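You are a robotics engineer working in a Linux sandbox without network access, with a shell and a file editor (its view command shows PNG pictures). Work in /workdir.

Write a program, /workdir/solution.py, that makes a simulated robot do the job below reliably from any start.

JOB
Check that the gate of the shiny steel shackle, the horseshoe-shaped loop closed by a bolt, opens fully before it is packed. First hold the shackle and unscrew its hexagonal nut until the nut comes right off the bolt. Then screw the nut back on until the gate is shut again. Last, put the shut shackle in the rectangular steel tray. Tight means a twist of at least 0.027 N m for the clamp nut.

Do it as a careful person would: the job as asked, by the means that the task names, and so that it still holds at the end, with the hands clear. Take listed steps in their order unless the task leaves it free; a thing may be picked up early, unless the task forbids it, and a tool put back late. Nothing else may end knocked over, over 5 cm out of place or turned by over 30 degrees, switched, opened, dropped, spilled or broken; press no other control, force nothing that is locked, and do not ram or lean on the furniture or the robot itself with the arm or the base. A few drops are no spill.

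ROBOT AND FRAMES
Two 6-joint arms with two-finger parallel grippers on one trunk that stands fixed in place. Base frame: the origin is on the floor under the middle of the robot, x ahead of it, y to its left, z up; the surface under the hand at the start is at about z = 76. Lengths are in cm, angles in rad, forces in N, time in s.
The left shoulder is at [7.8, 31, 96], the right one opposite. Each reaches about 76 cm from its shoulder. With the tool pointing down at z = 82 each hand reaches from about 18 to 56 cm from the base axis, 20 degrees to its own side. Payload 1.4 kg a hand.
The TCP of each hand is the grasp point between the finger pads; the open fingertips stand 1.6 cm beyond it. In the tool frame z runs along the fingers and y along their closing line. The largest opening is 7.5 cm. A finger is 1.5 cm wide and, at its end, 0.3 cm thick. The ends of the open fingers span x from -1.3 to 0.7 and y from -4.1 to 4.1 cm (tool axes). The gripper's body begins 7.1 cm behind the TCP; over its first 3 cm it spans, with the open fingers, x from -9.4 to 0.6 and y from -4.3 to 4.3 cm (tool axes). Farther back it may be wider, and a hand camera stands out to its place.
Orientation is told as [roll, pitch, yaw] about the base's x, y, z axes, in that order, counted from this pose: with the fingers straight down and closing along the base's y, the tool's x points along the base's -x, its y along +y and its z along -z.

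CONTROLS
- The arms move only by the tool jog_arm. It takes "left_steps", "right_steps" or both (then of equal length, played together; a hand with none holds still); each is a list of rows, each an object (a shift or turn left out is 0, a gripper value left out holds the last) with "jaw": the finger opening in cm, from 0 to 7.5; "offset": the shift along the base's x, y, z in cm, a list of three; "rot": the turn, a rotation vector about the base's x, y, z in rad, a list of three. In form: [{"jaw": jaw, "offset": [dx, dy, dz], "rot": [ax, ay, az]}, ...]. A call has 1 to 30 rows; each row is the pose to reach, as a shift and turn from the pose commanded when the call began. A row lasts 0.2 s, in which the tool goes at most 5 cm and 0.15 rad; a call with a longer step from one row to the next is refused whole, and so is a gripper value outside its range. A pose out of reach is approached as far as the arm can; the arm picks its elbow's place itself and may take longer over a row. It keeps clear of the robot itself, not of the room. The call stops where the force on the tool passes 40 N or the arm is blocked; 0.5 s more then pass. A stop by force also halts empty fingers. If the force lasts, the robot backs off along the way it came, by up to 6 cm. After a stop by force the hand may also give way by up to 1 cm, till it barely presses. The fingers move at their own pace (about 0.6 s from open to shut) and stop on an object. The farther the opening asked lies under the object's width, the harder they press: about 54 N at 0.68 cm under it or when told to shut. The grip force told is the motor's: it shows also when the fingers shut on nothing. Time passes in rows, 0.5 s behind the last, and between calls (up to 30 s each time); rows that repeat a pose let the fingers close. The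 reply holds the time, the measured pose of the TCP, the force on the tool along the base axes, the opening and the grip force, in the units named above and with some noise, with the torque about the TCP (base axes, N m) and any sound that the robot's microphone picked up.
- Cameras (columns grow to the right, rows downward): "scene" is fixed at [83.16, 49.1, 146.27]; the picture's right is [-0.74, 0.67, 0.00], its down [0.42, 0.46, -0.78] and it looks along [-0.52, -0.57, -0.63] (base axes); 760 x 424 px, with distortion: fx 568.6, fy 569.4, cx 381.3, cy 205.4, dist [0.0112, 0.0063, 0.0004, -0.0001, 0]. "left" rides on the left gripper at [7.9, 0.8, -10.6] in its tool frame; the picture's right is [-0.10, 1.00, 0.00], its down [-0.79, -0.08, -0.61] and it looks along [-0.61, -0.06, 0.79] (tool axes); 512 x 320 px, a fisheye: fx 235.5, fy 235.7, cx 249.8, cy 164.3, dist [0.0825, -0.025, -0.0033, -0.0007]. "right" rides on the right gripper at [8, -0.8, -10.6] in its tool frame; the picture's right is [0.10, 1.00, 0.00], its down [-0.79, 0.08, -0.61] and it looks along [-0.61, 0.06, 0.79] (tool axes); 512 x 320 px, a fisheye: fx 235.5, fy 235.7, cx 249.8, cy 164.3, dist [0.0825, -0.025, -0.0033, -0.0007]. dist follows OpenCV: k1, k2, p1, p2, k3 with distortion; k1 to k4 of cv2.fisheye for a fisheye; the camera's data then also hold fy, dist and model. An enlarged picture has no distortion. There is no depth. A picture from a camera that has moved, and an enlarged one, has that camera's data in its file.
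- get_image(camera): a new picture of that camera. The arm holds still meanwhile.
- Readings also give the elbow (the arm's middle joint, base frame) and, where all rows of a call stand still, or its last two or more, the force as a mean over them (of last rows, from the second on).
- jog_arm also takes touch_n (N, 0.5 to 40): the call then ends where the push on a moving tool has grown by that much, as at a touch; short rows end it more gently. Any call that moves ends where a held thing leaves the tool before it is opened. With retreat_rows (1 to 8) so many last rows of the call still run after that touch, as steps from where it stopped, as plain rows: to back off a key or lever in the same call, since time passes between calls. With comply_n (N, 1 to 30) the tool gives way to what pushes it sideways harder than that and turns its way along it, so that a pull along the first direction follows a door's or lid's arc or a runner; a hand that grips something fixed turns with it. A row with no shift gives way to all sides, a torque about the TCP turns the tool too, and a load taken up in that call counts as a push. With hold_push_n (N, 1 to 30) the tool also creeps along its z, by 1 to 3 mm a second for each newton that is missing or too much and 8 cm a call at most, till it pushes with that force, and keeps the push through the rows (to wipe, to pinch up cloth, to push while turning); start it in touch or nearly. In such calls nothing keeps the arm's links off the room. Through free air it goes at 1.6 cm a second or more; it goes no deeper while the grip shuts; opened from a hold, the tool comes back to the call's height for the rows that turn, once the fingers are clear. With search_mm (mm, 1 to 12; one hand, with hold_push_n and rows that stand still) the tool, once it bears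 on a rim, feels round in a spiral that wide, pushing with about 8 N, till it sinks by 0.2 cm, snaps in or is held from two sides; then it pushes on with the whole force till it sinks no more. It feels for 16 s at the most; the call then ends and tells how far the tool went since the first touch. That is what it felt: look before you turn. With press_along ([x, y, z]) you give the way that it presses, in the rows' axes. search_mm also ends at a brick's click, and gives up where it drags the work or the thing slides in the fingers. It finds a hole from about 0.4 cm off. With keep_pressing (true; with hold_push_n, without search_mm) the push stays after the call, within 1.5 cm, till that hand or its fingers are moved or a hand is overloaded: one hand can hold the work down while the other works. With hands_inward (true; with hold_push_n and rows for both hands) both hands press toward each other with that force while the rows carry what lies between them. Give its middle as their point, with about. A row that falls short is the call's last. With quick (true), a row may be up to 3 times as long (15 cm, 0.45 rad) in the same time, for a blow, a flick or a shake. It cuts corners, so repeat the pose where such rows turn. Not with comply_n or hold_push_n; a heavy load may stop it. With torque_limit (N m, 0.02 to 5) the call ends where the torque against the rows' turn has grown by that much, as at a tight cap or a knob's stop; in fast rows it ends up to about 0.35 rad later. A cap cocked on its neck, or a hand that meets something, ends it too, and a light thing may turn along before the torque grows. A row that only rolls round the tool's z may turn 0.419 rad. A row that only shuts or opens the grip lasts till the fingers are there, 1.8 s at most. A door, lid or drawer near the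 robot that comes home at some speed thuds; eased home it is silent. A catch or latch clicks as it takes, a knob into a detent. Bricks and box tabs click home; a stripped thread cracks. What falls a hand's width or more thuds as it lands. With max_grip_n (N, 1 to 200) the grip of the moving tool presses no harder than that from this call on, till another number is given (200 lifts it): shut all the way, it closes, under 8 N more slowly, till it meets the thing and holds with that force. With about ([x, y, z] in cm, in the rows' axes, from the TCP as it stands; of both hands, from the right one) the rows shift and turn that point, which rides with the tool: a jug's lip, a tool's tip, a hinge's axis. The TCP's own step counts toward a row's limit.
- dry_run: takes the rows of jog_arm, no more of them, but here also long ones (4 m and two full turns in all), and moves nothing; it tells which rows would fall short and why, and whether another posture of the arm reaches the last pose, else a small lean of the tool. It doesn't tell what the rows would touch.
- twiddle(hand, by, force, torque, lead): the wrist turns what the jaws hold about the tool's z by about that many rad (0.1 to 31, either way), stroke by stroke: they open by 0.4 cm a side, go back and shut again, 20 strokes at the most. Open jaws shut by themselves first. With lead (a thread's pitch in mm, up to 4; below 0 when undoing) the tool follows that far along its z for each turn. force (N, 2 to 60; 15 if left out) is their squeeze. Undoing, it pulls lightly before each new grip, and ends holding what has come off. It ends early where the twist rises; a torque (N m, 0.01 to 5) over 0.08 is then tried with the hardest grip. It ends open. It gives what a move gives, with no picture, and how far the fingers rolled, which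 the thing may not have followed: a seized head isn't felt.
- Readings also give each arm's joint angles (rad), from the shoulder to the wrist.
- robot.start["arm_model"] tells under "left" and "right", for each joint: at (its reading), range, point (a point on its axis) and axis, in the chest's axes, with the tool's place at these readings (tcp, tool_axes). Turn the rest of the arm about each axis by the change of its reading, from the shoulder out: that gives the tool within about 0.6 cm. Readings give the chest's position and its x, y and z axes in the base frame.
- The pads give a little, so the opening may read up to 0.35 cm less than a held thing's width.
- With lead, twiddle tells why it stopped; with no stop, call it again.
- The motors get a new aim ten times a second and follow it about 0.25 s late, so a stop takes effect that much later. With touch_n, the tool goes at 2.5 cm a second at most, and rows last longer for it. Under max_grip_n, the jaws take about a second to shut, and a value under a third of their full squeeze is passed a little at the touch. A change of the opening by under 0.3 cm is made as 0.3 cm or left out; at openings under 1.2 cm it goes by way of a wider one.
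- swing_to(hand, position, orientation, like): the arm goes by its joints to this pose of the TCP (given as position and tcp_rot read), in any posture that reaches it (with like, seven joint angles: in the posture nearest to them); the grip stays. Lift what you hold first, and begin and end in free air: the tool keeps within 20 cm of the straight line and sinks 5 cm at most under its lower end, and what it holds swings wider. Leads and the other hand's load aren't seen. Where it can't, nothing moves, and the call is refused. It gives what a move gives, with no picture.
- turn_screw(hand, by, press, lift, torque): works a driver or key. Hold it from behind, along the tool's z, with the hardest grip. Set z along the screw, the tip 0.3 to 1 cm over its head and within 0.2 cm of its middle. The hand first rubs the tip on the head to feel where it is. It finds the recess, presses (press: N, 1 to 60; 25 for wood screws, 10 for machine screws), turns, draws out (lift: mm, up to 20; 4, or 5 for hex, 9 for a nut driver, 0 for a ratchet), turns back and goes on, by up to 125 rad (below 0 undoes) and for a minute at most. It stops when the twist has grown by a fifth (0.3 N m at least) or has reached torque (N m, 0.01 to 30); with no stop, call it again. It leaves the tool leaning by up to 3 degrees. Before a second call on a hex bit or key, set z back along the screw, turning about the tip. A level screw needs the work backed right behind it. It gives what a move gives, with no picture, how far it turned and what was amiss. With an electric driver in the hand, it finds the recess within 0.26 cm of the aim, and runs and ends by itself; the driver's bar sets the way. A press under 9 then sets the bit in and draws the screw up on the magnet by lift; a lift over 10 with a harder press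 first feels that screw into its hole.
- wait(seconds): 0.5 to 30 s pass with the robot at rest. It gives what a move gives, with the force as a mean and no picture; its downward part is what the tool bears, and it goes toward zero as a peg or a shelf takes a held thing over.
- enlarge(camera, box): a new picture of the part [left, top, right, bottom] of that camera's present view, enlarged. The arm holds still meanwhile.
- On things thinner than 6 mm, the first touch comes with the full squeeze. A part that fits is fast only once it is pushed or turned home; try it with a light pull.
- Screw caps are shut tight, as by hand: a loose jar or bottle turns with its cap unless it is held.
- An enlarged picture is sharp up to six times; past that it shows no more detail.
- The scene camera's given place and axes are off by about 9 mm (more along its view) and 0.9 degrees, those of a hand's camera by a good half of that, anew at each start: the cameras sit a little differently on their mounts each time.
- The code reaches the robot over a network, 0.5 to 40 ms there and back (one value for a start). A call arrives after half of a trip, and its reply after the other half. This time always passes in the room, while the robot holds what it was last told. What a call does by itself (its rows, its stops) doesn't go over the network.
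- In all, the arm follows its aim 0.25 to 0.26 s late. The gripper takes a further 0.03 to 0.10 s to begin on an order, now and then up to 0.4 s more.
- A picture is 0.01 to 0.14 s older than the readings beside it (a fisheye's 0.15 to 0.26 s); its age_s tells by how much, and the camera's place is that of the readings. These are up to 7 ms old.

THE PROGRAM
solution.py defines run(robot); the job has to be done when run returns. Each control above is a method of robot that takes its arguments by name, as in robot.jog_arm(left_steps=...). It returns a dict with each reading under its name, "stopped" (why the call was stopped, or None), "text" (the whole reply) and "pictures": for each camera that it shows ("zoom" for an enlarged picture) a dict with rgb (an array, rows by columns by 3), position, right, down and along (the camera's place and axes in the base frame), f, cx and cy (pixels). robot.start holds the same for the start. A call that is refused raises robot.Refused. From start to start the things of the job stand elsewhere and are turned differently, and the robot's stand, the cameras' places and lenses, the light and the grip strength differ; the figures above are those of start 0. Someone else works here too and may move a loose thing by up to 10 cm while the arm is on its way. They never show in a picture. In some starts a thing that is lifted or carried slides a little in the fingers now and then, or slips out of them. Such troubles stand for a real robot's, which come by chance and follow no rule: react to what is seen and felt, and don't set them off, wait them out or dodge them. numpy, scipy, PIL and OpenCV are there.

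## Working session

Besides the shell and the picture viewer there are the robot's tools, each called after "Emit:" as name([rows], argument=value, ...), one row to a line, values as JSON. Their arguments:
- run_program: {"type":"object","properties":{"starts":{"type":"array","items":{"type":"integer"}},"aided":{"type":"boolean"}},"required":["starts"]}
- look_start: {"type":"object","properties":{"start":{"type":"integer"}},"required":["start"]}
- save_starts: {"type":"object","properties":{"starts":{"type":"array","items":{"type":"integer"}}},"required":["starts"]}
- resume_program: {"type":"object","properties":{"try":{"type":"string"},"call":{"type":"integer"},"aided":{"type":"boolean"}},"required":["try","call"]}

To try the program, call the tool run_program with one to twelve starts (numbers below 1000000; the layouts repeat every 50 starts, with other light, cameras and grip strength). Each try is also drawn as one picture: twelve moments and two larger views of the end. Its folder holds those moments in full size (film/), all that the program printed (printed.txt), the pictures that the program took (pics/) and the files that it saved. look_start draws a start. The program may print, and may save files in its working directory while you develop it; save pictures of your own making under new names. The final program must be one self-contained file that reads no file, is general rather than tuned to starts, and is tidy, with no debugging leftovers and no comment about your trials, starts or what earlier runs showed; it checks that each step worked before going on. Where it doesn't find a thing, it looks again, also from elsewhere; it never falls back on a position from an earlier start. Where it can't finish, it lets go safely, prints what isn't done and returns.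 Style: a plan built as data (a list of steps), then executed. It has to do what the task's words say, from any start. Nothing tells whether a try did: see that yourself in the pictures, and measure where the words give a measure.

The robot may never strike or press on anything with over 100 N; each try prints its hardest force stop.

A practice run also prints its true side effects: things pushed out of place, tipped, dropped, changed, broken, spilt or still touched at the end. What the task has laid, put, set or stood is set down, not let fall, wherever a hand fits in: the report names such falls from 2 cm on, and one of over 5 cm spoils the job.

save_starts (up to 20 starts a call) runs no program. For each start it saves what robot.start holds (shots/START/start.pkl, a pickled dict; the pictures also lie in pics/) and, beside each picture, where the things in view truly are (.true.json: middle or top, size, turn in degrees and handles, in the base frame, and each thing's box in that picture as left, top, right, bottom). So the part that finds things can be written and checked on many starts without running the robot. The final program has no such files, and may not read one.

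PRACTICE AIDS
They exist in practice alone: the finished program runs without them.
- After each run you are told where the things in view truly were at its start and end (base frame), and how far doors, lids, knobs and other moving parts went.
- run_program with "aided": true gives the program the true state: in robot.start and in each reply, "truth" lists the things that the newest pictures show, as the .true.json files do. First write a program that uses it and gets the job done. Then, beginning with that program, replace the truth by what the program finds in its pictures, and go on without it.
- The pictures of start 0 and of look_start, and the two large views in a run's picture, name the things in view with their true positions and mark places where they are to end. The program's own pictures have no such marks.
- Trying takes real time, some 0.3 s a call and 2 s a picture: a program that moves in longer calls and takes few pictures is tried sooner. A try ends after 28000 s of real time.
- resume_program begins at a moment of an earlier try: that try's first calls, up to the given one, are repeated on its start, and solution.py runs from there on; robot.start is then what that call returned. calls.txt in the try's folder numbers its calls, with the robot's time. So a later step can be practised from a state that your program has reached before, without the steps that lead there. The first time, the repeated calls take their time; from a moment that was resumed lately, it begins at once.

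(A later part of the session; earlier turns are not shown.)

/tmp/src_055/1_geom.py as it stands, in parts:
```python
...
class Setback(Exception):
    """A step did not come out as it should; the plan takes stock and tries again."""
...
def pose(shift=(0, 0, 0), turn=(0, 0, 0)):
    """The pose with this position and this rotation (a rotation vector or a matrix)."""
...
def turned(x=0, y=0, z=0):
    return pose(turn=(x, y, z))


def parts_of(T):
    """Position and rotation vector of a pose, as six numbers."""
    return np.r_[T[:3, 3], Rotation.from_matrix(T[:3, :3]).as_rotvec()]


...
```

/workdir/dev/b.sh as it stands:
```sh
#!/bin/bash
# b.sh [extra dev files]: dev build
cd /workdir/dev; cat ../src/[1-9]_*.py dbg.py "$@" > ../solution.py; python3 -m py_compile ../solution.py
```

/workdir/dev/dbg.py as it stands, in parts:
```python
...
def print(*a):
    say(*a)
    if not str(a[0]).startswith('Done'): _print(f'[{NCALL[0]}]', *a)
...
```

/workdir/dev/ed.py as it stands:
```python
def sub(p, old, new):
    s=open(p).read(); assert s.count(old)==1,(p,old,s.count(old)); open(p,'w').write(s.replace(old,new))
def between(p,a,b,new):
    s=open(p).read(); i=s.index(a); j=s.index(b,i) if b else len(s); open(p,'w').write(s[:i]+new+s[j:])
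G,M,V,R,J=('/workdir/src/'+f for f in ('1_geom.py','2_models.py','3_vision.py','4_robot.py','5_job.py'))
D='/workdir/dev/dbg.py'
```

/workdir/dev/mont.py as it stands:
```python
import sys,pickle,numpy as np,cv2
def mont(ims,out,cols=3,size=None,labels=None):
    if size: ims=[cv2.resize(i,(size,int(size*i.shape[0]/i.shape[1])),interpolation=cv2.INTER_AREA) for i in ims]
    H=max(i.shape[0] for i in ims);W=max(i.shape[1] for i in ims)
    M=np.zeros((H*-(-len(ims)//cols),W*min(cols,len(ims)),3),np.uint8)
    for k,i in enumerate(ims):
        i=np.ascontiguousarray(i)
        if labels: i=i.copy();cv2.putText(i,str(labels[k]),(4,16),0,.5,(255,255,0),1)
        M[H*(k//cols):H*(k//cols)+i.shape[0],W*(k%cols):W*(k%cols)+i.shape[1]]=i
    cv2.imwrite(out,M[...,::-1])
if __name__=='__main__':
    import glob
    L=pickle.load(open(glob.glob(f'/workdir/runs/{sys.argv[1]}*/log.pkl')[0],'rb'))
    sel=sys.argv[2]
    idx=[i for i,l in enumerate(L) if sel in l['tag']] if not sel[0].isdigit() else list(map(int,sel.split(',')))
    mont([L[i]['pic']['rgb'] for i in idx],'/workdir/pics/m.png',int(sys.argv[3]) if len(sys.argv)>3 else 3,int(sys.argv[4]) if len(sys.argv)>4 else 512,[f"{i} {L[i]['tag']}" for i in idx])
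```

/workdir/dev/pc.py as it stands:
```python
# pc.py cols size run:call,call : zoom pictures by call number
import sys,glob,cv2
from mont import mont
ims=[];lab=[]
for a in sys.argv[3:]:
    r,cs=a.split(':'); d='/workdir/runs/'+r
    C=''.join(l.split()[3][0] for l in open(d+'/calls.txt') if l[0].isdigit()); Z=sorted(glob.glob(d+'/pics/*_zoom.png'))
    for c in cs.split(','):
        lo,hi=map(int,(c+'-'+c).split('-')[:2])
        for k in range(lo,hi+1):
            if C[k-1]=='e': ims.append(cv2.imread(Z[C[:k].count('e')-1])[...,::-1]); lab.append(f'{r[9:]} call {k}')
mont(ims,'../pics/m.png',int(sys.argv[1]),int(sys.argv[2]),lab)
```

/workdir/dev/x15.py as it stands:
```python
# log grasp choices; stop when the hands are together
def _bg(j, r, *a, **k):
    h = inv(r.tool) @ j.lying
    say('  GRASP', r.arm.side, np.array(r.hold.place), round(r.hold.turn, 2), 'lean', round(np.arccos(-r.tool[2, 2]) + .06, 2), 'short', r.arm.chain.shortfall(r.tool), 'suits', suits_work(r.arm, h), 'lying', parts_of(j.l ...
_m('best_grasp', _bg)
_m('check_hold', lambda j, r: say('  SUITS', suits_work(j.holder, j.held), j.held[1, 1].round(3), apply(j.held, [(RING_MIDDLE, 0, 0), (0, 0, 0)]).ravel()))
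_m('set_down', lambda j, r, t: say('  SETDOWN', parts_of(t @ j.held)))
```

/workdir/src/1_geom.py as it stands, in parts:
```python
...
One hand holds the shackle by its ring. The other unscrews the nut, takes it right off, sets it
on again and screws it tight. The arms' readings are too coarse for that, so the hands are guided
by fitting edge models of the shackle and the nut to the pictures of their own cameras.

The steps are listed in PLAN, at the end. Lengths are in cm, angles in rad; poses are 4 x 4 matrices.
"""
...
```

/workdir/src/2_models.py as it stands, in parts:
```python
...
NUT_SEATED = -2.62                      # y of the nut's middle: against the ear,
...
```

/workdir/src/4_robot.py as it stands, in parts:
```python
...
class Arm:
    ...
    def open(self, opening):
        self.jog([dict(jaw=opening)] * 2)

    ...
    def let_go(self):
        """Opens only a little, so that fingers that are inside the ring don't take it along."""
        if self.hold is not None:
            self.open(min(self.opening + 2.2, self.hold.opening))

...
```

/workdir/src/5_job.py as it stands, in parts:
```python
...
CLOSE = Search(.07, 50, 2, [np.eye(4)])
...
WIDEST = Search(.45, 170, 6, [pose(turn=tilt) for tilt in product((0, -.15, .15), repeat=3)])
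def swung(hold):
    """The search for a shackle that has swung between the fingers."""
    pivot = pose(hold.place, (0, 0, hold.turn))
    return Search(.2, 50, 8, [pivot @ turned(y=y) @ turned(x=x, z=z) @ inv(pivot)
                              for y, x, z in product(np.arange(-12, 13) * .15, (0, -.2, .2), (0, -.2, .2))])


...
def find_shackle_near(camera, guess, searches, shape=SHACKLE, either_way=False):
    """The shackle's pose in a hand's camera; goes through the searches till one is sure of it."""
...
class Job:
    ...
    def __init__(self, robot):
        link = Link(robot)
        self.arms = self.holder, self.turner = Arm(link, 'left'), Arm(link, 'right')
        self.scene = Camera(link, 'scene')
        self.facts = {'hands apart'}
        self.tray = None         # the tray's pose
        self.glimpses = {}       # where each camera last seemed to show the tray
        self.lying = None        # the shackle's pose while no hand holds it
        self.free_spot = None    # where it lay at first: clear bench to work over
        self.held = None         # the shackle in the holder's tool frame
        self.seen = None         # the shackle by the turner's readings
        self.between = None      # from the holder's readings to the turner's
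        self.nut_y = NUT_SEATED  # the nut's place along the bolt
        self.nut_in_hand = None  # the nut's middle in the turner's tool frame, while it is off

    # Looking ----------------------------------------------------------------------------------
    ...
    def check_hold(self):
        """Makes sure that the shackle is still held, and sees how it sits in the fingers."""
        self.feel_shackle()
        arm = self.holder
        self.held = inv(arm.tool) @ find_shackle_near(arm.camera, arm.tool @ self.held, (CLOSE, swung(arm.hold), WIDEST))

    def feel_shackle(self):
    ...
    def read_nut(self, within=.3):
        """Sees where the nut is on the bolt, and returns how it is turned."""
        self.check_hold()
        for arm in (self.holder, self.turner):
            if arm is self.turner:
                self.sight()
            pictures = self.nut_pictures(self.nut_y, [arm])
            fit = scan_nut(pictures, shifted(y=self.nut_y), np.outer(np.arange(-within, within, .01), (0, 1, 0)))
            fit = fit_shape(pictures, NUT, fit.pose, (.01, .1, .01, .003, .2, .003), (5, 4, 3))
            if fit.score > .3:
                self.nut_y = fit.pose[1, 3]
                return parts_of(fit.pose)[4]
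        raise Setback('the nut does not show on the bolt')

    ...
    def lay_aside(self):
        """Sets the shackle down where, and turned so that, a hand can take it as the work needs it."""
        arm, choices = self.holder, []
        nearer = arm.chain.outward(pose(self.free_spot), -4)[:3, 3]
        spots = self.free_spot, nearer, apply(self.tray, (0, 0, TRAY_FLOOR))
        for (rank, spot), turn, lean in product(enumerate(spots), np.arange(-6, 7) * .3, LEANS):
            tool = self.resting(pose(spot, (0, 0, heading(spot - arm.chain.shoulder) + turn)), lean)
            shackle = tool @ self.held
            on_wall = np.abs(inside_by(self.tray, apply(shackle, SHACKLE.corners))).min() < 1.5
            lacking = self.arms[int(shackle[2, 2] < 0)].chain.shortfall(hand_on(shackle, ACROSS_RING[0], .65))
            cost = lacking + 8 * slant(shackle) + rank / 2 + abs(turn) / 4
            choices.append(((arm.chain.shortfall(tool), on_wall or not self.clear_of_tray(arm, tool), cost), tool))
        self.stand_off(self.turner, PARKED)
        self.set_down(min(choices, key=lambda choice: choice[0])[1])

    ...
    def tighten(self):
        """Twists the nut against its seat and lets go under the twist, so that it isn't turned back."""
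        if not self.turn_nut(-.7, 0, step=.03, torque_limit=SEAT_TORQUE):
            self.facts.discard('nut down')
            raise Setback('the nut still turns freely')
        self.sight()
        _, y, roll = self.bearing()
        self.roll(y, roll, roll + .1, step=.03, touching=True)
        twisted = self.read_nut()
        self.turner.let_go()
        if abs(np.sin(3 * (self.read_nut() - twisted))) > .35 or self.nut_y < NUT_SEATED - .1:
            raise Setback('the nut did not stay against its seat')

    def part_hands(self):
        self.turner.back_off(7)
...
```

View /workdir/runs/059_start293/film.png

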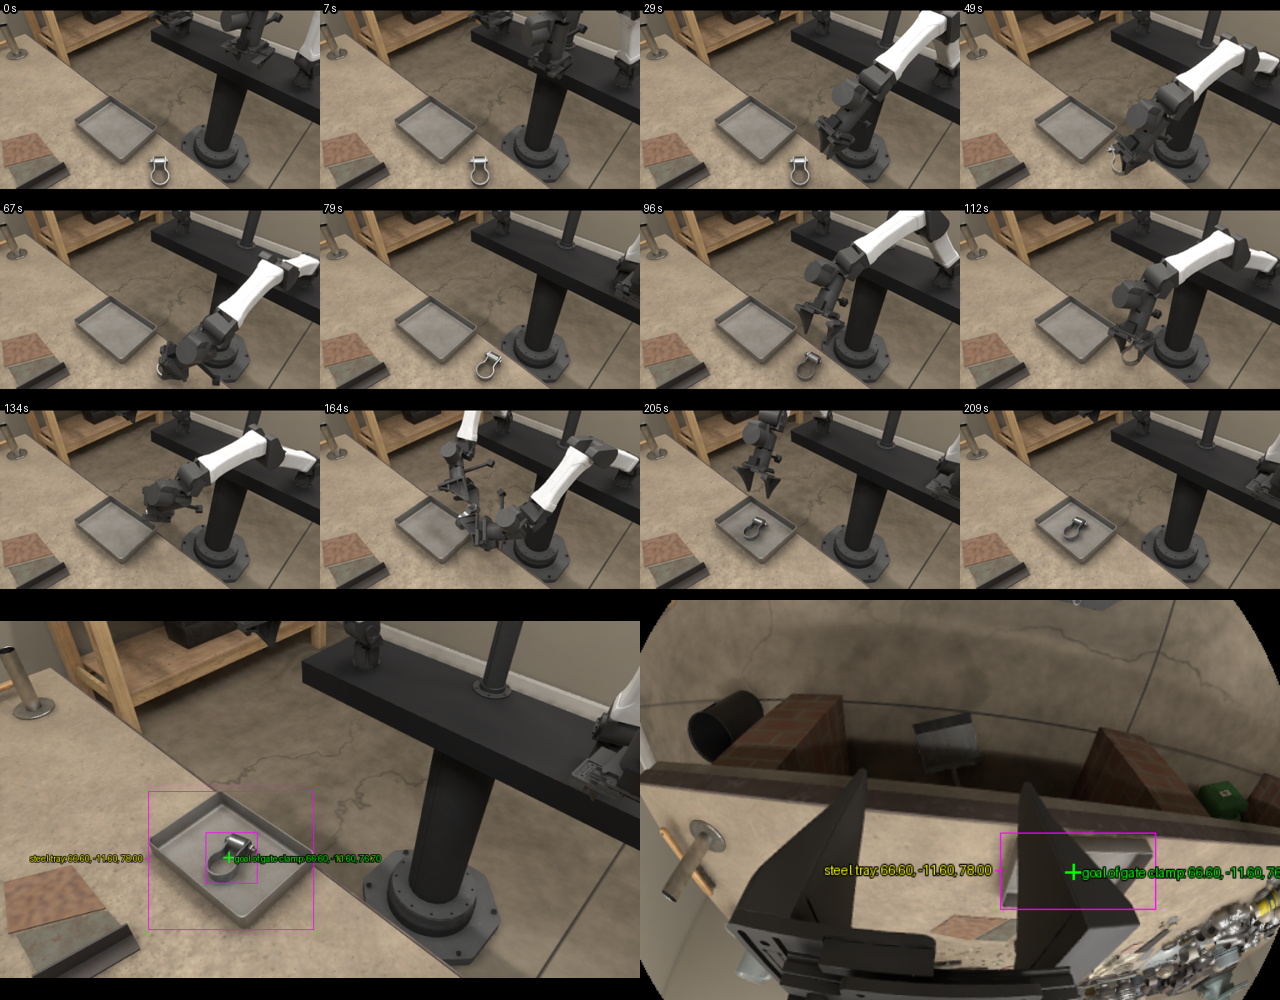

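```bash
cd /workdir/runs; for s in 143 293; do echo == $s; grep -E "HELD|SETDOWN|TRAY|spot_shackle" 059_start$s/log.txt | sed 's/   */ /g' | cut -c1-110; grep LOWER 059_start$s/log.txt | sed 's/.* 1.6:/1.6:/'; done;  grep LOWER 059_start43/log.txt | sed 's/.* 1.6:/1.6:/'
```

```text
== 143
[1 0.0] #0 TRAY scene 0.92 [ 65.685 -12.605 76. 0.004 0.005 1.618]
[3 0.0] #1 find_shackle/look_round/spot_shackle 120 0.78 d [ 1.856 -1.051 0.654 -0.043 0.01 0.784]
[22 21.2] #2 take_hold/spot_shackle 120 0.19 d [ 6.684 9.799 -2.238 -2.398 1.866 -0.006]
[23 21.2] #3 take_hold/spot_shackle 120 0.14 d [-3.891 -3.561 2.891 2.99 0.808 -0.092]
[24 21.2] #4 take_hold/spot_shackle 120 0.28 d [10.691 -2.64 1.075 -0.15 0.072 2.726]
[25 21.2] #5 take_hold/spot_shackle 120 0.13 d [ 2.96 3.8 -4.779 3.106 -0.353 -0.038]
[26 21.2] #6 take_hold/spot_shackle 120 0.12 d [ 1.85 -4.894 -1.62 2.659 1.527 -0.023]
[31 45.6] #8 take_hold/spot_shackle 120 0.16 d [ 3.193 12.333 -3.909 -2.041 2.27 0.019]
[32 45.6] #9 take_hold/spot_shackle 120 0.20 d [ 6.996 10.155 -2.706 -2.398 1.821 0.017]
[33 45.6] #10 take_hold/spot_shackle 120 0.17 d [ 9.026 -0.102 1.374 0.168 -0.091 -2.382]
[34 45.6] #11 take_hold/spot_shackle 120 0.13 d [ 4.461 0.875 -5.866 2.946 0.799 -0.019]
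[35 45.6] #12 take_hold/spot_shackle 120 0.14 d [-3.973 -6.569 2.489 2.797 1.203 -0.095]
[52 79.5] HELD [-0.233 0.27 -0.077 0.017 0.272 0.103] 0.78 59.9
[53 79.5] HELD [-0.242 0.276 -0.07 0.018 0.271 0.104] 0.78 59.9
[68 107.1] SETDOWN [60.652 12.106 77.634 -0.021 -0.019 0.171]
[72 112.3] #19 TRAY scene 0.38 None
[73 112.3] #20 TRAY left 0.92 [68.646 -9.094 76. -0.023 -0.016 1.657]
[75 112.3] #21 find_shackle/look_round/spot_shackle 120 0.19 d [ 5.274 8.735 -0.283 -2.418 1.844 0.038]
[76 112.3] #22 find_shackle/look_round/spot_shackle 120 0.14 d [-4.376 -3.792 3.484 2.993 0.809 -0.101]
[77 112.3] #23 find_shackle/look_round/spot_shackle 120 0.11 d [ 8.024 -0.582 -4.562 -0.116 0.011 2.401]
[78 112.3] #24 find_shackle/look_round/spot_shackle 120 0.27 d [10.177 -3.138 1.415 -0.126 0.042 2.772]
[79 112.3] #25 find_shackle/look_round/spot_shackle 120 0.17 d [ 5.164 11.379 -3.628 -2.108 2.241 0.038]
[81 112.3] #26 find_shackle/look_round/spot_shackle 120 0.76 d [ 3.137 -1.118 0.073 -0.007 -0.006 0.202]
[83 112.3] #27 take_hold/spot_shackle 120 0.21 d [ 1.828 5.556 0.649 -2.153 2.115 -0.045]
[84 112.3] #28 take_hold/spot_shackle 120 0.14 d [ 9.368 5.239 -0.945 -1.234 2.72 -0.03 ]
[85 112.3] #29 take_hold/spot_shackle 120 0.26 d [11.327 -1.849 0.599 -0.137 0.066 2.748]
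[86 112.3] #30 take_hold/spot_shackle 120 0.12 d [-3.34 -2.709 3.762 3.13 0.005 0.025]
[87 112.3] #31 take_hold/spot_shackle 120 0.17 d [ 5.091 11.317 -3.519 -2.111 2.233 0.051]
[92 156.9] #33 take_hold/spot_shackle 120 0.21 d [ 1.985 5.928 0.399 -2.154 2.124 -0.054]
[93 156.9] #34 take_hold/spot_shackle 120 0.18 d [ 6.147 5.019 -2.934 -2.712 1.444 0.01 ]
[94 156.9] #35 take_hold/spot_shackle 120 0.14 d [ 9.904 5.452 -1.481 -1.223 2.729 -0.021]
[95 156.9] #36 take_hold/spot_shackle 120 0.11 d [-3.494 -2.325 3.624 3.121 -0.006 0.024]
[96 156.9] #37 take_hold/spot_shackle 120 0.12 d [ 9.11 8.061 -3.703 -2.144 2.198 -0.046]
[113 191.8] HELD [-0.058 -0.004 -0.103 -0.002 0.195 -0.007] 5.61 60.0
[114 191.8] HELD [-0.06 -0.001 -0.101 -0.002 0.195 -0.007] 5.61 60.0
[119 196.9] HELD [-0.063 0.001 -0.105 -0.001 0.196 -0.007] 5.61 60.1
[128 207.5] HELD [-0.063 0.001 -0.106 -0.002 0.195 -0.007] 5.61 60.2
[132 214.3] HELD [-0.063 -0.001 -0.105 -0.002 0.195 -0.007] 5.61 59.9
[137 230.6] HELD [-0.059 0.003 -0.1 -0.001 0.193 -0.006] 5.61 60.1
[163 260.8] HELD [-0.169 0.037 -0.124 -0.003 0.103 0.002] 6.39 59.2
[164 260.8] HELD [-0.169 0.037 -0.124 -0.003 0.103 0.002] 6.39 59.2
[165 260.8] #61 TRAY left 0.47 None
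[167 266.0] HELD [-0.166 0.039 -0.121 -0.003 0.103 0.002] 6.39 59.7
[168 266.0] #63 TRAY scene 0.73 [ 65.61 -12.628 76. 0.006 0.012 1.616]
[170 268.1] HELD [-0.155 0.03 -0.201 -0.011 0.179 0.007] 6.36 59.9
[171 268.1] #65 TRAY scene 0.69 [ 65.642 -12.614 76. 0.009 0.011 1.618]
[187 293.7] SETDOWN [ 62.549 -13.971 78.048 3.084 0.451 -0.119]
[189 297.1] #66 TRAY scene 0.40 None
[190 297.1] #67 TRAY left 0.70 [68.585 -9.469 76. -0.033 -0.014 1.668]
[192 297.1] #68 confirm/find_shackle/look_round/spot_shackle 120 0.16 d [-0.742 -1.438 -3.139 -0.043 0.05 0.51
[193 297.1] #69 confirm/find_shackle/look_round/spot_shackle 120 0.11 d [-4.27 -0.059 5.696 -2.167 2.158 0.037
[194 297.1] #70 confirm/find_shackle/look_round/spot_shackle 120 0.19 d [ 4.456 7.873 -4.612 -2.162 2.151 -0.0
[195 297.1] #71 confirm/find_shackle/look_round/spot_shackle 120 0.27 d [15.303 3.966 -2.879 -0.103 -0.049 2.8
[196 297.1] #72 confirm/find_shackle/look_round/spot_shackle 120 0.13 d [-1.84 -3.076 6.085 -2.171 2.074 -0.02
[198 297.1] #73 confirm/find_shackle/look_round/spot_shackle 120 0.80 d [-1.356 -0.171 0.063 3.083 0.52 0.007]
1.6:0.10/0 1.0:0.07/0 0.4:0.44/1 -0.2:0.69/1 -0.8:1.27/3
1.6:0.11/1 1.0:0.12/-0 0.4:0.18/-0 -0.2:0.03/-1 -0.8:0.49/2 -1.4:1.08/2 -2.0:1.59/2
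== 293
[1 0.0] #0 TRAY scene 0.91 [ 66.198 -11.273 76. -0.007 0.017 1.626]
[3 0.0] #1 find_shackle/look_round/spot_shackle 120 0.75 d [ 0.897 -1.967 -2.366 -0.048 -0.002 0.788]
[17 16.8] #2 take_hold/spot_shackle 120 0.75 d [ 0.894 -1.97 -2.374 -0.047 -0.001 0.788]
[22 27.3] #4 take_hold/spot_shackle 120 0.75 d [ 0.893 -1.972 -2.377 -0.048 -0.001 0.788]
[35 44.1] HELD [-0.269 0.241 -0.145 0.015 0.282 0.131] 0.78 59.8
[36 44.1] HELD [-0.264 0.239 -0.145 0.014 0.281 0.13 ] 0.78 59.8
[51 73.3] SETDOWN [61.09 12.472 77.627 -0.018 -0.007 0.206]
[55 78.5] #11 TRAY scene 0.91 [ 66.849 -11.36 76. -0.008 0.021 1.627]
[57 78.5] #12 find_shackle/look_round/spot_shackle 120 0.77 d [ 1.3 -1.085 -2.325 -0.011 -0.001 0.18 ]
[59 78.5] #13 take_hold/spot_shackle 120 0.77 d [ 1.303 -1.082 -2.32 -0.01 -0.001 0.18 ]
[64 93.5] #15 take_hold/spot_shackle 120 0.72 d [ 1.004 -1.08 -2.338 -0.009 -0.001 0.18 ]
[79 112.0] HELD [-0.24 -0.006 -0.134 -0.002 0.203 0.02 ] 5.62 60.1
[80 112.0] HELD [-0.237 -0.004 -0.135 -0.002 0.203 0.02 ] 5.62 60.1
[85 117.5] HELD [-0.244 -0.003 -0.138 -0.001 0.203 0.02 ] 5.62 59.9
[94 127.5] HELD [-0.246 -0.003 -0.135 -0.001 0.202 0.02 ] 5.62 59.8
[98 134.2] HELD [-0.243 -0.002 -0.137 -0. 0.202 0.02 ] 5.62 59.6
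[103 150.3] HELD [-0.237 -0. -0.133 -0.001 0.2 0.021] 5.62 59.8
[124 177.0] HELD [-0.156 0.035 -0.02 -0.001 0.107 -0. ] 6.37 59.7
[125 177.0] HELD [-0.145 0.032 -0.027 -0.001 0.107 -0. ] 6.37 59.7
[126 177.0] #39 TRAY left 0.43 None
[128 182.2] HELD [-0.146 0.033 -0.024 -0.001 0.106 -0.001] 6.37 59.9
[129 182.2] #41 TRAY scene 0.81 [ 66.645 -11.204 76. -0.003 0.019 1.624]
[144 204.6] SETDOWN [ 63.572 -12.598 77.897 3.096 0.467 -0.087]
[146 208.1] #42 TRAY scene 0.91 [ 66.667 -11.175 76. -0.007 0.02 1.627]
[148 208.1] #43 confirm/find_shackle/look_round/spot_shackle 120 0.71 d [ 1.529 -2.16 -2.027 3.093 0.451 -0.00
1.6:0.42/0 1.0:0.21/0 0.4:0.46/-0 -0.2:0.77/2 -0.8:1.33/2
1.6:0.25/0 1.0:-0.03/-0 0.4:0.13/0 -0.2:0.11/1 -0.8:0.67/1 -1.4:1.24/2
1.6:0.32/-0 1.0:0.54/1 0.4:0.54/-0 -0.2:0.82/2 -0.8:1.45/2
1.6:-0.17/-1 1.0:-0.19/0 0.4:0.02/1 -0.2:0.76/0 -0.8:1.36/3
1.6:-0.00/0 1.0:-0.10/0 0.4:-0.13/-0 -0.2:-0.01/1 -0.8:0.50/1 -1.4:1.06/2 -2.0:1.64/2
```

```bash
cd /workdir/dev; awk '$1+0>385 && $1+0<520{printf "%s:%s ", $1, substr($4,1,1)}' ../runs/055_start40/calls.txt; echo; grep -n "torque_limit" ../runs/055_start40/calls.txt | tail -5 | cut -c1-60
```

```text
386:j 387:e 388:j 389:j 390:e 391:j 392:e 393:e 394:e 395:j 396:j 397:j 398:j 399:j 400:e 401:j 402:j 403:e 404:j 405:j 406:j 407:e 408:e 409:e 410:j 411:j 412:j 413:j 414:j 415:j 416:e 417:j 418:j 419:e 420:j 421:j 422:j 423:e 424:j 425:j 426:e 427:e 428:e 429:j 430:j 431:e 432:j 433:e 434:e 435:j 436:e 437:e 438:j 439:j 440:e 441:j 442:j 443:j 444:j 445:e 446:j 447:j 448:e 449:j 450:e 451:j 452:j 453:e 454:j 455:j 456:e 457:j 458:j 459:j 460:e 461:j 462:j 463:j 464:e 465:j 466:e 467:e 468:e 469:j 470:j 471:e 472:j 473:e 474:e 475:j 476:e 477:e 478:j 479:j 480:e 481:j 482:j 483:j 484:j 485:e 486:j 487:j 488:e 489:j 490:e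 491:j 492:j 493:e 494:j 495:j 496:e 497:j 498:j 499:e 500:j 501:e 502:e 503:e 504:j 505:j 506:e 507:j 508:e 509:e 510:j 511:e 512:e 513:j 514:j 515:e 516:g 517:j 518:e 519:g 
```

```bash
cd /workdir/dev; python3 pc.py 3 360 055_start40:428,434,437,468,474,477,503,509,512 && echo ok
```

```text
ok
```

View /workdir/pics/m.png

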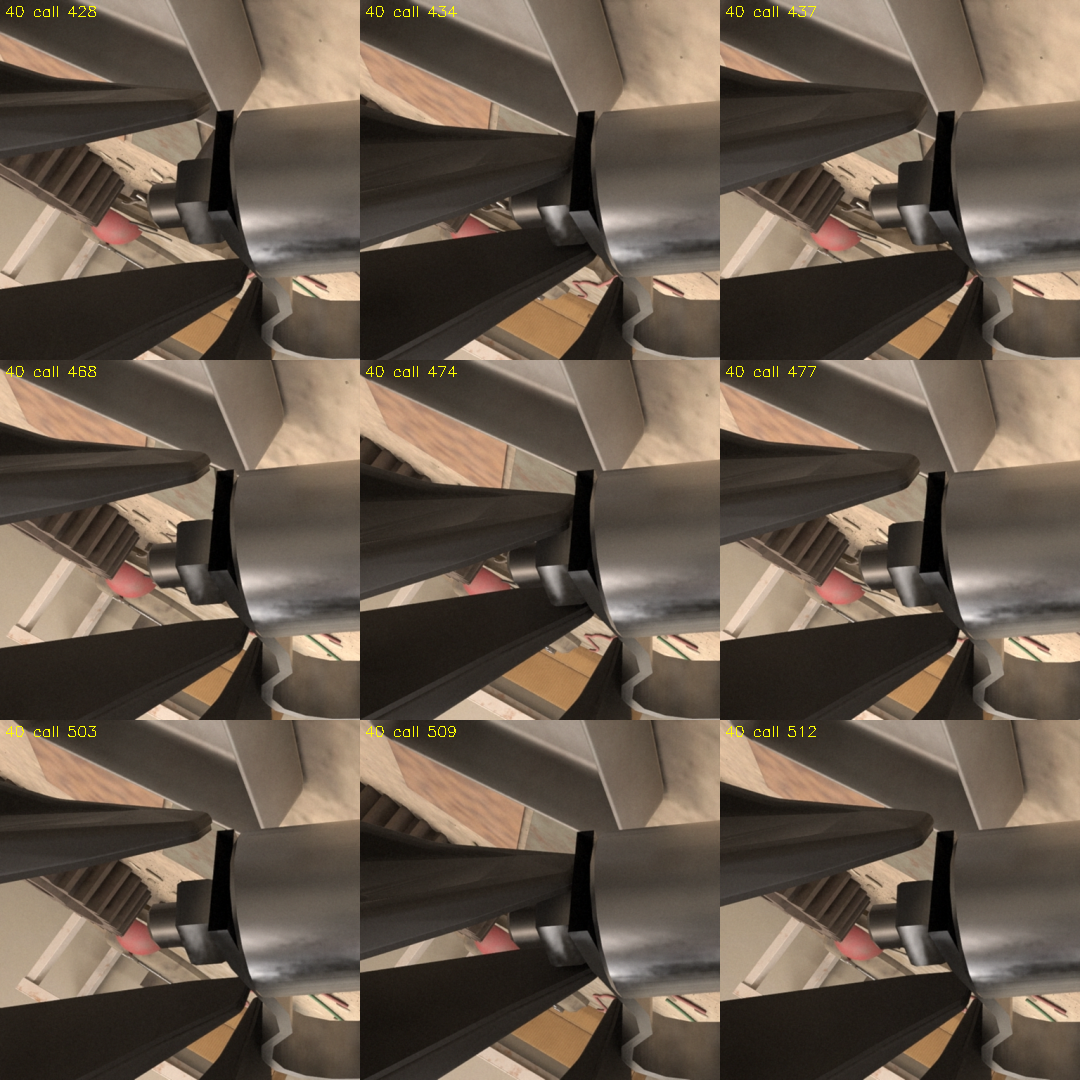

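```bash
cd /workdir/runs; python3 - <<'E'
import glob,re,numpy as np
w=lambda a:(a+np.pi/6)%(np.pi/3)-np.pi/6
for f in sorted(glob.glob('04[35]_*/log.txt')+glob.glob('05[34]_*/log.txt')):
    t=open(f).read()
    for seg in t.split('STEP tighten the nut')[1:]:
        seg=seg.split('STEP')[0]
        N=[(float(m.group(1)),np.array(m.group(2).split(),float)) for m in re.finditer(r'NUT (\S+) \[(.*?)\]',seg)]
        N=[n for n in N if n[0]>.3]
        if len(N)==3: print(f[:12].ljust(13),[n[0] for n in N],[round(n[1][1],2) for n in N],'grip-before %.3f after-grip %.3f after-before %.3f'%(w(N[1][1][4]-N[0][1][4]),w(N[2][1][4]-N[1][1][4]),w(N[2][1][4]-N[0][1][4])))
E
```

```text
043_start101  [0.51, 0.51, 0.54] [np.float64(-2.6), np.float64(-2.53), np.float64(-2.6)] grip-before 0.088 after-grip -0.071 after-before 0.017
043_start109  [0.54, 0.6, 0.36] [np.float64(-2.6), np.float64(-2.6), np.float64(-2.53)] grip-before 0.060 after-grip -0.011 after-before 0.049
043_start111  [0.55, 0.58, 0.51] [np.float64(-2.6), np.float64(-2.54), np.float64(-2.6)] grip-before 0.073 after-grip -0.062 after-before 0.011
043_start112  [0.53, 0.53, 0.54] [np.float64(-2.6), np.float64(-2.6), np.float64(-2.6)] grip-before 0.107 after-grip -0.071 after-before 0.036
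043_start113  [0.51, 0.59, 0.45] [np.float64(-2.6), np.float64(-2.61), np.float64(-2.6)] grip-before 0.088 after-grip -0.033 after-before 0.055
043_start114  [0.58, 0.54, 0.61] [np.float64(-2.6), np.float64(-2.53), np.float64(-2.6)] grip-before 0.077 after-grip -0.061 after-before 0.016
043_start115  [0.55, 0.51, 0.56] [np.float64(-2.6), np.float64(-2.6), np.float64(-2.6)] grip-before 0.033 after-grip 0.039 after-before 0.072
043_start117  [0.6, 0.48, 0.61] [np.float64(-2.6), np.float64(-2.6), np.float64(-2.6)] grip-before 0.013 after-grip -0.007 after-before 0.006
043_start119  [0.42, 0.51, 0.4] [np.float64(-2.54), np.float64(-2.53), np.float64(-2.54)] grip-before 0.089 after-grip -0.082 after-before 0.007
043_start151  [0.56, 0.47, 0.5] [np.float64(-2.6), np.float64(-2.61), np.float64(-2.6)] grip-before 0.103 after-grip -0.035 after-before 0.068
043_start166  [0.58, 0.58, 0.59] [np.float64(-2.6), np.float64(-2.6), np.float64(-2.6)] grip-before 0.120 after-grip -0.082 after-before 0.038
045_start118  [0.64, 0.51, 0.48] [np.float64(-2.6), np.float64(-2.5), np.float64(-2.51)] grip-before 0.057 after-grip -0.012 after-before 0.045
045_start150  [0.52, 0.51, 0.47] [np.float64(-2.6), np.float64(-2.55), np.float64(-2.6)] grip-before 0.081 after-grip -0.018 after-before 0.063
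045_start152  [0.56, 0.53, 0.56] [np.float64(-2.6), np.float64(-2.61), np.float64(-2.6)] grip-before 0.089 after-grip -0.069 after-before 0.020
045_start153  [0.61, 0.58, 0.6] [np.float64(-2.61), np.float64(-2.6), np.float64(-2.6)] grip-before 0.041 after-grip -0.009 after-before 0.032
045_start154  [0.58, 0.49, 0.56] [np.float64(-2.6), np.float64(-2.61), np.float64(-2.6)] grip-before 0.083 after-grip -0.018 after-before 0.065
045_start155  [0.56, 0.49, 0.57] [np.float64(-2.61), np.float64(-2.61), np.float64(-2.61)] grip-before 0.078 after-grip -0.062 after-before 0.016
045_start156  [0.54, 0.44, 0.51] [np.float64(-2.6), np.float64(-2.6), np.float64(-2.6)] grip-before -0.003 after-grip -0.009 after-before -0.012
045_start157  [0.59, 0.51, 0.58] [np.float64(-2.6), np.float64(-2.54), np.float64(-2.6)] grip-before 0.029 after-grip -0.012 after-before 0.017
045_start158  [0.55, 0.55, 0.56] [np.float64(-2.6), np.float64(-2.62), np.float64(-2.6)] grip-before 0.005 after-grip 0.016 after-before 0.021
045_start159  [0.54, 0.5, 0.55] [np.float64(-2.6), np.float64(-2.6), np.float64(-2.6)] grip-before 0.028 after-grip -0.013 after-before 0.015
045_start160  [0.56, 0.56, 0.54] [np.float64(-2.6), np.float64(-2.6), np.float64(-2.6)] grip-before 0.035 after-grip -0.061 after-before -0.026
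045_start161  [0.44, 0.66, 0.56] [np.float64(-2.53), np.float64(-2.51), np.float64(-2.6)] grip-before 0.177 after-grip -0.099 after-before 0.078
053_start28/  [0.52, 0.5, 0.48] [np.float64(-2.6), np.float64(-2.59), np.float64(-2.6)] grip-before 0.091 after-grip -0.012 after-before 0.079
053_start72/  [0.64, 0.58, 0.62] [np.float64(-2.6), np.float64(-2.6), np.float64(-2.6)] grip-before 0.026 after-grip -0.008 after-before 0.018
053_start73/  [0.51, 0.5, 0.52] [np.float64(-2.6), np.float64(-2.6), np.float64(-2.6)] grip-before 0.041 after-grip -0.017 after-before 0.024
053_start74/  [0.49, 0.46, 0.46] [np.float64(-2.6), np.float64(-2.6), np.float64(-2.6)] grip-before 0.034 after-grip -0.008 after-before 0.026
053_start77/  [0.53, 0.38, 0.54] [np.float64(-2.6), np.float64(-2.6), np.float64(-2.6)] grip-before 0.053 after-grip -0.010 after-before 0.043
053_start78/  [0.6, 0.48, 0.56] [np.float64(-2.6), np.float64(-2.6), np.float64(-2.6)] grip-before 0.026 after-grip -0.011 after-before 0.015
053_start79/  [0.58, 0.45, 0.64] [np.float64(-2.6), np.float64(-2.6), np.float64(-2.6)] grip-before 0.036 after-grip -0.006 after-before 0.030
053_start81/  [0.55, 0.39, 0.5] [np.float64(-2.6), np.float64(-2.6), np.float64(-2.6)] grip-before 0.036 after-grip -0.058 after-before -0.022
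054_start122  [0.55, 0.36, 0.54] [np.float64(-2.61), np.float64(-2.62), np.float64(-2.6)] grip-before 0.201 after-grip -0.152 after-before 0.049
054_start122  [0.49, 0.33, 0.53] [np.float64(-2.6), np.float64(-2.43), np.float64(-2.6)] grip-before -0.004 after-grip 0.007 after-before 0.003
054_start127  [0.55, 0.37, 0.56] [np.float64(-2.6), np.float64(-2.6), np.float64(-2.6)] grip-before 0.071 after-grip -0.016 after-before 0.055
054_start128  [0.59, 0.57, 0.53] [np.float64(-2.6), np.float64(-2.61), np.float64(-2.6)] grip-before 0.024 after-grip -0.010 after-before 0.014
054_start129  [0.57, 0.37, 0.62] [np.float64(-2.6), np.float64(-2.6), np.float64(-2.6)] grip-before 0.031 after-grip 0.000 after-before 0.031
054_start131  [0.6, 0.37, 0.58] [np.float64(-2.6), np.float64(-2.6), np.float64(-2.6)] grip-before 0.024 after-grip -0.010 after-before 0.014
054_start70/  [0.45, 0.35, 0.53] [np.float64(-2.6), np.float64(-2.61), np.float64(-2.6)] grip-before 0.021 after-grip -0.012 after-before 0.009
054_start71/  [0.58, 0.55, 0.57] [np.float64(-2.6), np.float64(-2.6), np.float64(-2.6)] grip-before 0.024 after-grip -0.005 after-before 0.019
054_start72/  [0.57, 0.51, 0.53] [np.float64(-2.6), np.float64(-2.6), np.float64(-2.6)] grip-before 0.099 after-grip -0.086 after-before 0.013
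054_start75/  [0.6, 0.46, 0.55] [np.float64(-2.61), np.float64(-2.61), np.float64(-2.6)] grip-before 0.077 after-grip -0.009 after-before 0.068
054_start76/  [0.55, 0.51, 0.53] [np.float64(-2.6), np.float64(-2.6), np.float64(-2.6)] grip-before 0.024 after-grip -0.012 after-before 0.012
054_start80/  [0.58, 0.54, 0.55] [np.float64(-2.6), np.float64(-2.62), np.float64(-2.6)] grip-before 0.019 after-grip -0.011 after-before 0.008
054_start81/  [0.52, 0.52, 0.51] [np.float64(-2.6), np.float64(-2.63), np.float64(-2.6)] grip-before 0.033 after-grip -0.041 after-before -0.008
```

```bash
cd /workdir/dev; cat > e18.py <<'E'
from ed import *
sub(J, '''        self.nut_y = NUT_SEATED  # the nut's place along the bolt
''', '''        self.nut_y = NUT_SEATED  # the nut's place along the bolt
        self.nut_turn = 0        # how it was last seen turned, up to sixths of a turn
''')
sub(J, '"""Sees where the nut is on the bolt, and returns how it is turned."""', '"""Sees where the nut is on the bolt, and how it is turned."""')
sub(J, '''                self.nut_y = fit.pose[1, 3]
                return parts_of(fit.pose)[4]
''', '''                self.nut_y, self.nut_turn = parts_of(fit.pose)[[1, 4]]
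                return
''')
between(J, "        twisted = self.read_nut()\n", "            raise Setback('the nut did not stay", '''        self.turner.let_go()
        before = self.nut_turn
        self.read_nut()
        if abs(np.sin(3 * (self.nut_turn - before))) > .35 or self.nut_y < NUT_SEATED - .1:
''')
sub(J, '''        arm = self.holder
        self.held = inv(arm.tool) @ find_shackle_near(arm.camera, arm.tool @ self.held, (CLOSE, swung(arm.hold), WIDEST))
''', '''        arm, tool = self.holder, self.holder.tool
        self.held = inv(tool) @ find_shackle_near(arm.camera, tool @ self.held, (CLOSE, swung(arm.hold), WIDEST))
''')
sub(J, "pose(self.free_spot), -4)", "pose(self.free_spot), -5)")
sub(G, '''on again and screws it tight. The arms' readings are too coarse for that, so the hands are guided
by fitting edge models of the shackle and the nut to the pictures of their own cameras.
''', '''on again and screws it tight. The arms' readings are too coarse for that, so the hands are guided
by fitting edge models of the shackle and the nut to the pictures of their own cameras. A shackle
that lies awkwardly is first laid anew, and it changes hands if only the other arm reaches the tray.
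''')
E
python3 e18.py; ./b.sh x15.py; awk 'length>120' ../src/*.py
```

```text
(no output)
```

Emit:
run_program(starts=[43,93,193,243,343,493,543,593,44,144,194,40])

```text
start 43: the program ran to its end; ended at 786 s after 536 calls; force stops 0; side effects: none; picture: runs/060_start43/film.png
truly, at the start (base frame, cm): gate clamp middle [68.5, 12.1, 77.4], turned 45.0 degrees; steel tray middle [66.6, -11.6, 78.0], turned 93.0 degrees
truly, at the end (base frame, cm): gate clamp middle [68.0, -12.0, 77.8], turned 15.0 degrees; steel tray middle [66.6, -11.6, 78.0], turned 93.0 degrees
truly, parts that move: pliers handle turns from 0 (shut) to 32 (open) degrees: 0 at the start, 0 to 0 on the way, 0 at the end
[55] Could not bring the free hand to the nut: the shackle has to be taken anew.
[536] real 1533 cpu 81

start 93: the program ran to its end; ended at 794 s after 530 calls; force stops 0; side effects: none; picture: runs/060_start93/film.png
truly, at the start (base frame, cm): gate clamp middle [68.5, 12.1, 77.4], turned 45.0 degrees; steel tray middle [66.6, -11.6, 78.0], turned 93.0 degrees; clamp nut middle [67.8, 8.3, 77.6], turned 45.0 degrees
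truly, at the end (base frame, cm): gate clamp middle [68.1, -11.8, 77.8], turned 16.0 degrees; steel tray middle [66.6, -11.6, 78.0], turned 93.0 degrees
truly, parts that move: pliers handle turns from 0 (shut) to 32 (open) degrees: 0 at the start, 0 to 0 on the way, 0 at the end
[53] Could not bring the free hand to the nut: the shackle has to be taken anew.
[530] real 1563 cpu 78

start 193: the program ran to its end; ended at 775 s after 515 calls; force stops 0; side effects: none; picture: runs/060_start193/film.png
truly, at the start (base frame, cm): gate clamp middle [68.5, 12.1, 77.4], turned 45.0 degrees; steel tray middle [66.6, -11.6, 78.0], turned 93.0 degrees; clamp nut middle [67.8, 8.3, 77.6], turned 45.0 degrees
truly, at the end (base frame, cm): gate clamp middle [68.0, -11.2, 77.8], turned 16.0 degrees; steel tray middle [66.6, -11.6, 78.0], turned 93.0 degrees
truly, parts that move: pliers handle turns from 0 (shut) to 32 (open) degrees: 0 at the start, 0 to 0 on the way, 0 at the end
[58] Could not bring the free hand to the nut: the shackle has to be taken anew.
[515] real 1514 cpu 80

start 243: the program ran to its end; ended at 806 s after 536 calls; force stops 0; side effects: none; picture: runs/060_start243/film.png
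truly, at the start (base frame, cm): gate clamp middle [68.5, 12.1, 77.4], turned 45.0 degrees; steel tray middle [66.6, -11.6, 78.0], turned 93.0 degrees
truly, at the end (base frame, cm): gate clamp middle [67.2, -12.1, 77.8], turned 16.0 degrees; steel tray middle [66.6, -11.6, 78.0], turned 93.0 degrees
truly, parts that move: pliers handle turns from 0 (shut) to 32 (open) degrees: 0 at the start, 0 to 0 on the way, 0 at the end
[50] Could not bring the free hand to the nut: the shackle has to be taken anew.
[536] real 1564 cpu 84

start 343: the program ran to its end; ended at 764 s after 498 calls; force stops 0; side effects: none; picture: runs/060_start343/film.png
truly, at the start (base frame, cm): gate clamp middle [68.5, 12.1, 77.4], turned 45.0 degrees; steel tray middle [66.6, -11.6, 78.0], turned 93.0 degrees
truly, at the end (base frame, cm): gate clamp middle [67.7, -12.4, 77.8], turned 16.0 degrees; steel tray middle [66.6, -11.6, 78.0], turned 93.0 degrees
truly, parts that move: pliers handle turns from 0 (shut) to 32 (open) degrees: 0 at the start, 0 to 0 on the way, 0 at the end
[52] Could not bring the free hand to the nut: the shackle has to be taken anew.
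[498] real 1505 cpu 78

start 493: the program ran to its end; ended at 784 s after 529 calls; force stops 0; side effects: none; picture: runs/060_start493/film.png
truly, at the start (base frame, cm): gate clamp middle [68.5, 12.1, 77.4], turned 45.0 degrees; steel tray middle [66.6, -11.6, 78.0], turned 93.0 degrees; clamp nut middle [67.8, 8.3, 77.6], turned 45.0 degrees
truly, at the end (base frame, cm): gate clamp middle [68.2, -11.7, 77.8], turned 16.0 degrees; steel tray middle [66.6, -11.6, 78.0], turned 93.0 degrees
[51] Could not bring the free hand to the nut: the shackle has to be taken anew.
[529] real 1518 cpu 81

start 543: the program ran to its end; ended at 824 s after 526 calls; force stops 0; side effects: none; picture: runs/060_start543/film.png
truly, at the start (base frame, cm): gate clamp middle [68.5, 12.1, 77.4], turned 45.0 degrees; steel tray middle [66.6, -11.6, 78.0], turned 93.0 degrees
truly, at the end (base frame, cm): gate clamp middle [67.5, -11.7, 77.8], turned 16.0 degrees; steel tray middle [66.6, -11.6, 78.0], turned 93.0 degrees
[59] Could not bring the free hand to the nut: the shackle has to be taken anew.
[526] real 1690 cpu 132

start 593: the program ran to its end; ended at 775 s after 509 calls; force stops 0; side effects: none; picture: runs/060_start593/film.png
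truly, at the start (base frame, cm): gate clamp middle [68.5, 12.1, 77.4], turned 45.0 degrees; steel tray middle [66.6, -11.6, 78.0], turned 93.0 degrees
truly, at the end (base frame, cm): gate clamp middle [67.3, -11.4, 77.8], turned 16.0 degrees; steel tray middle [66.6, -11.6, 78.0], turned 93.0 degrees
truly, parts that move: pliers handle turns from 0 (shut) to 32 (open) degrees: 0 at the start, 0 to 0 on the way, 0 at the end
[56] Could not bring the free hand to the nut: the shackle has to be taken anew.
[509] real 1530 cpu 79

start 44: the program ran to its end; ended at 669 s after 461 calls; force stops 0; side effects: none; picture: runs/060_start44/film.png
truly, at the start (base frame, cm): gate clamp middle [64.1, 9.7, 77.4], turned 0.0 degrees; steel tray middle [47.8, -5.6, 78.0], turned 147.0 degrees; clamp nut middle [60.8, 7.5, 77.6], turned 0.0 degrees
truly, at the end (base frame, cm): gate clamp middle [48.7, -5.4, 77.8], turned -37.0 degrees; steel tray middle [47.8, -5.6, 78.0], turned 147.0 degrees; rusty plate middle [54.0, -37.3, 76.1], turned -135.0 degrees; polish tin middle [29.0, -62.9, 77.4], turned -135.0 degrees; scrap plate middle [60.4, -30.9, 76.1], turned -135.0 degrees; wax tin middle [35.7, -71.1, 77.7], turned -135.0 degrees; clamp nut middle [44.7, -5.1, 78.0], turned -37.0 degrees; gear wheel middle [56.0, -65.9, 80.0], turned -135.0 degrees; angle iron middle [66.5, -25.3, 77.7], turned 126.0 degrees; stone chip middle [71.2, -39.6, 76.4], turned -112.0 degrees
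[461] real 1362 cpu 46

start 144: the program ran to its end; ended at 670 s after 458 calls; force stops 0; side effects: none; picture: runs/060_start144/film.png
truly, at the start (base frame, cm): gate clamp middle [64.1, 9.7, 77.4], turned 0.0 degrees; steel tray middle [47.8, -5.6, 78.0], turned 147.0 degrees; clamp nut middle [60.8, 7.5, 77.6], turned 0.0 degrees; rusty plate middle [54.0, -37.3, 76.1], turned -135.0 degrees; scrap plate middle [60.4, -30.9, 76.1], turned -135.0 degrees; angle iron middle [66.5, -25.3, 77.7], turned 126.0 degrees
truly, at the end (base frame, cm): gate clamp middle [49.3, -8.0, 77.8], turned -39.0 degrees; steel tray middle [47.8, -5.6, 78.0], turned 147.0 degrees; rusty plate middle [54.0, -37.3, 76.1], turned -135.0 degrees; polish tin middle [29.0, -62.9, 77.4], turned -135.0 degrees; scrap plate middle [60.4, -30.9, 76.1], turned -135.0 degrees; clamp nut middle [45.3, -7.6, 78.0], turned -39.0 degrees; wax tin middle [35.7, -71.1, 77.7], turned -135.0 degrees; cement flake middle [63.2, -49.6, 76.2], turned 3.0 degrees; cement flake middle [65.5, -44.2, 76.2], turned -32.0 degrees; cement flake middle [66.8, -42.1, 76.1], turned -5.0 degrees; gear wheel middle [56.0, -65.9, 80.0], turned -135.0 degrees; angle iron middle [66.5, -25.3, 77.7], turned 126.0 degrees; cement flake middle [67.3, -51.0, 76.2], turned -10.0 degrees; cement flake middle [70.2, -34.9, 76.2], turned -46.0 degrees; stone chip middle [71.2, -39.6, 76.4], turned -112.0 degrees
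[458] real 1354 cpu 45

start 194: the program ran to its end; ended at 713 s after 483 calls; force stops 0; side effects: none; picture: runs/060_start194/film.png
truly, at the start (base frame, cm): gate clamp middle [64.1, 9.6, 77.4], turned 0.0 degrees; steel tray middle [47.8, -5.7, 78.0], turned 147.0 degrees; clamp nut middle [60.8, 7.4, 77.6], turned 0.0 degrees; rusty plate middle [54.0, -37.3, 76.1], turned -135.0 degrees; scrap plate middle [60.4, -30.9, 76.1], turned -135.0 degrees; angle iron middle [66.5, -25.3, 77.7], turned 126.0 degrees
truly, at the end (base frame, cm): gate clamp middle [49.1, -6.2, 77.8], turned -38.0 degrees; steel tray middle [47.8, -5.7, 78.0], turned 147.0 degrees; rusty plate middle [54.0, -37.3, 76.1], turned -135.0 degrees; polish tin middle [29.0, -62.9, 77.4], turned -135.0 degrees; scrap plate middle [60.4, -30.9, 76.1], turned -135.0 degrees; wax tin middle [35.7, -71.1, 77.7], turned -135.0 degrees; cement flake middle [61.3, -52.8, 76.1], turned 26.0 degrees; cement flake middle [63.2, -49.7, 76.2], turned 3.0 degrees; cement flake middle [65.5, -44.2, 76.2], turned -32.0 degrees; clamp nut middle [45.2, -5.8, 78.0], turned -38.0 degrees; gear wheel middle [55.9, -65.9, 80.0], turned -135.0 degrees; cement flake middle [66.8, -42.1, 76.1], turned -5.0 degrees; cement flake middle [64.1, -53.7, 76.2], turned -102.0 degrees; angle iron middle [66.5, -25.3, 77.7], turned 126.0 degrees; cement flake middle [67.3, -51.0, 76.2], turned -10.0 degrees; cement flake middle [70.2, -34.9, 76.2], turned -46.0 degrees
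[403] Could not tighten the nut: the nut still turns freely.
[483] real 1407 cpu 62

start 40: the program ran to its end; ended at 749 s after 555 calls; force stops 0; side effects: none; picture: runs/060_start40/film.png
truly, at the start (base frame, cm): gate clamp middle [60.6, 13.2, 77.4], turned 0.0 degrees; steel tray middle [39.9, -6.1, 78.0], turned 140.0 degrees; clamp nut middle [57.3, 11.0, 77.6], turned 0.0 degrees; rusty plate middle [50.4, -33.8, 76.1], turned -135.0 degrees; scrap plate middle [56.9, -27.4, 76.1], turned -135.0 degrees; angle iron middle [62.9, -21.8, 77.7], turned 126.0 degrees; stone chip middle [66.5, -19.8, 76.8], turned -104.0 degrees; stone chip middle [68.1, -16.4, 76.7], turned -78.0 degrees; stone chip middle [69.0, -22.8, 76.5], turned -125.0 degrees
truly, at the end (base frame, cm): gate clamp middle [40.7, -6.8, 77.8], turned -46.0 degrees; steel tray middle [39.9, -6.1, 78.0], turned 140.0 degrees; rusty plate middle [50.4, -33.8, 76.1], turned -135.0 degrees; polish tin middle [25.5, -59.4, 77.4], turned -135.0 degrees; scrap plate middle [56.9, -27.4, 76.1], turned -135.0 degrees; cement flake middle [59.7, -46.1, 76.2], turned 3.0 degrees; wax tin middle [32.2, -67.5, 77.7], turned -135.0 degrees; gear wheel middle [52.4, -62.4, 80.0], turned -135.0 degrees; cement flake middle [61.9, -40.7, 76.2], turned -32.0 degrees; cement flake middle [63.3, -38.6, 76.1], turned -5.0 degrees; clamp nut middle [36.8, -6.0, 78.0], turned -46.0 degrees; cement flake middle [63.8, -47.5, 76.2], turned -10.0 degrees; angle iron middle [62.9, -21.8, 77.7], turned 126.0 degrees; cement flake middle [66.6, -31.3, 76.2], turned -46.0 degrees; cement flake middle [66.4, -45.7, 76.2], turned -24.0 degrees; stone chip middle [67.6, -36.1,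 76.4], turned -112.0 degrees
[462] Could not tighten the nut: the nut still turns freely.
[555] real 1472 cpu 51
```

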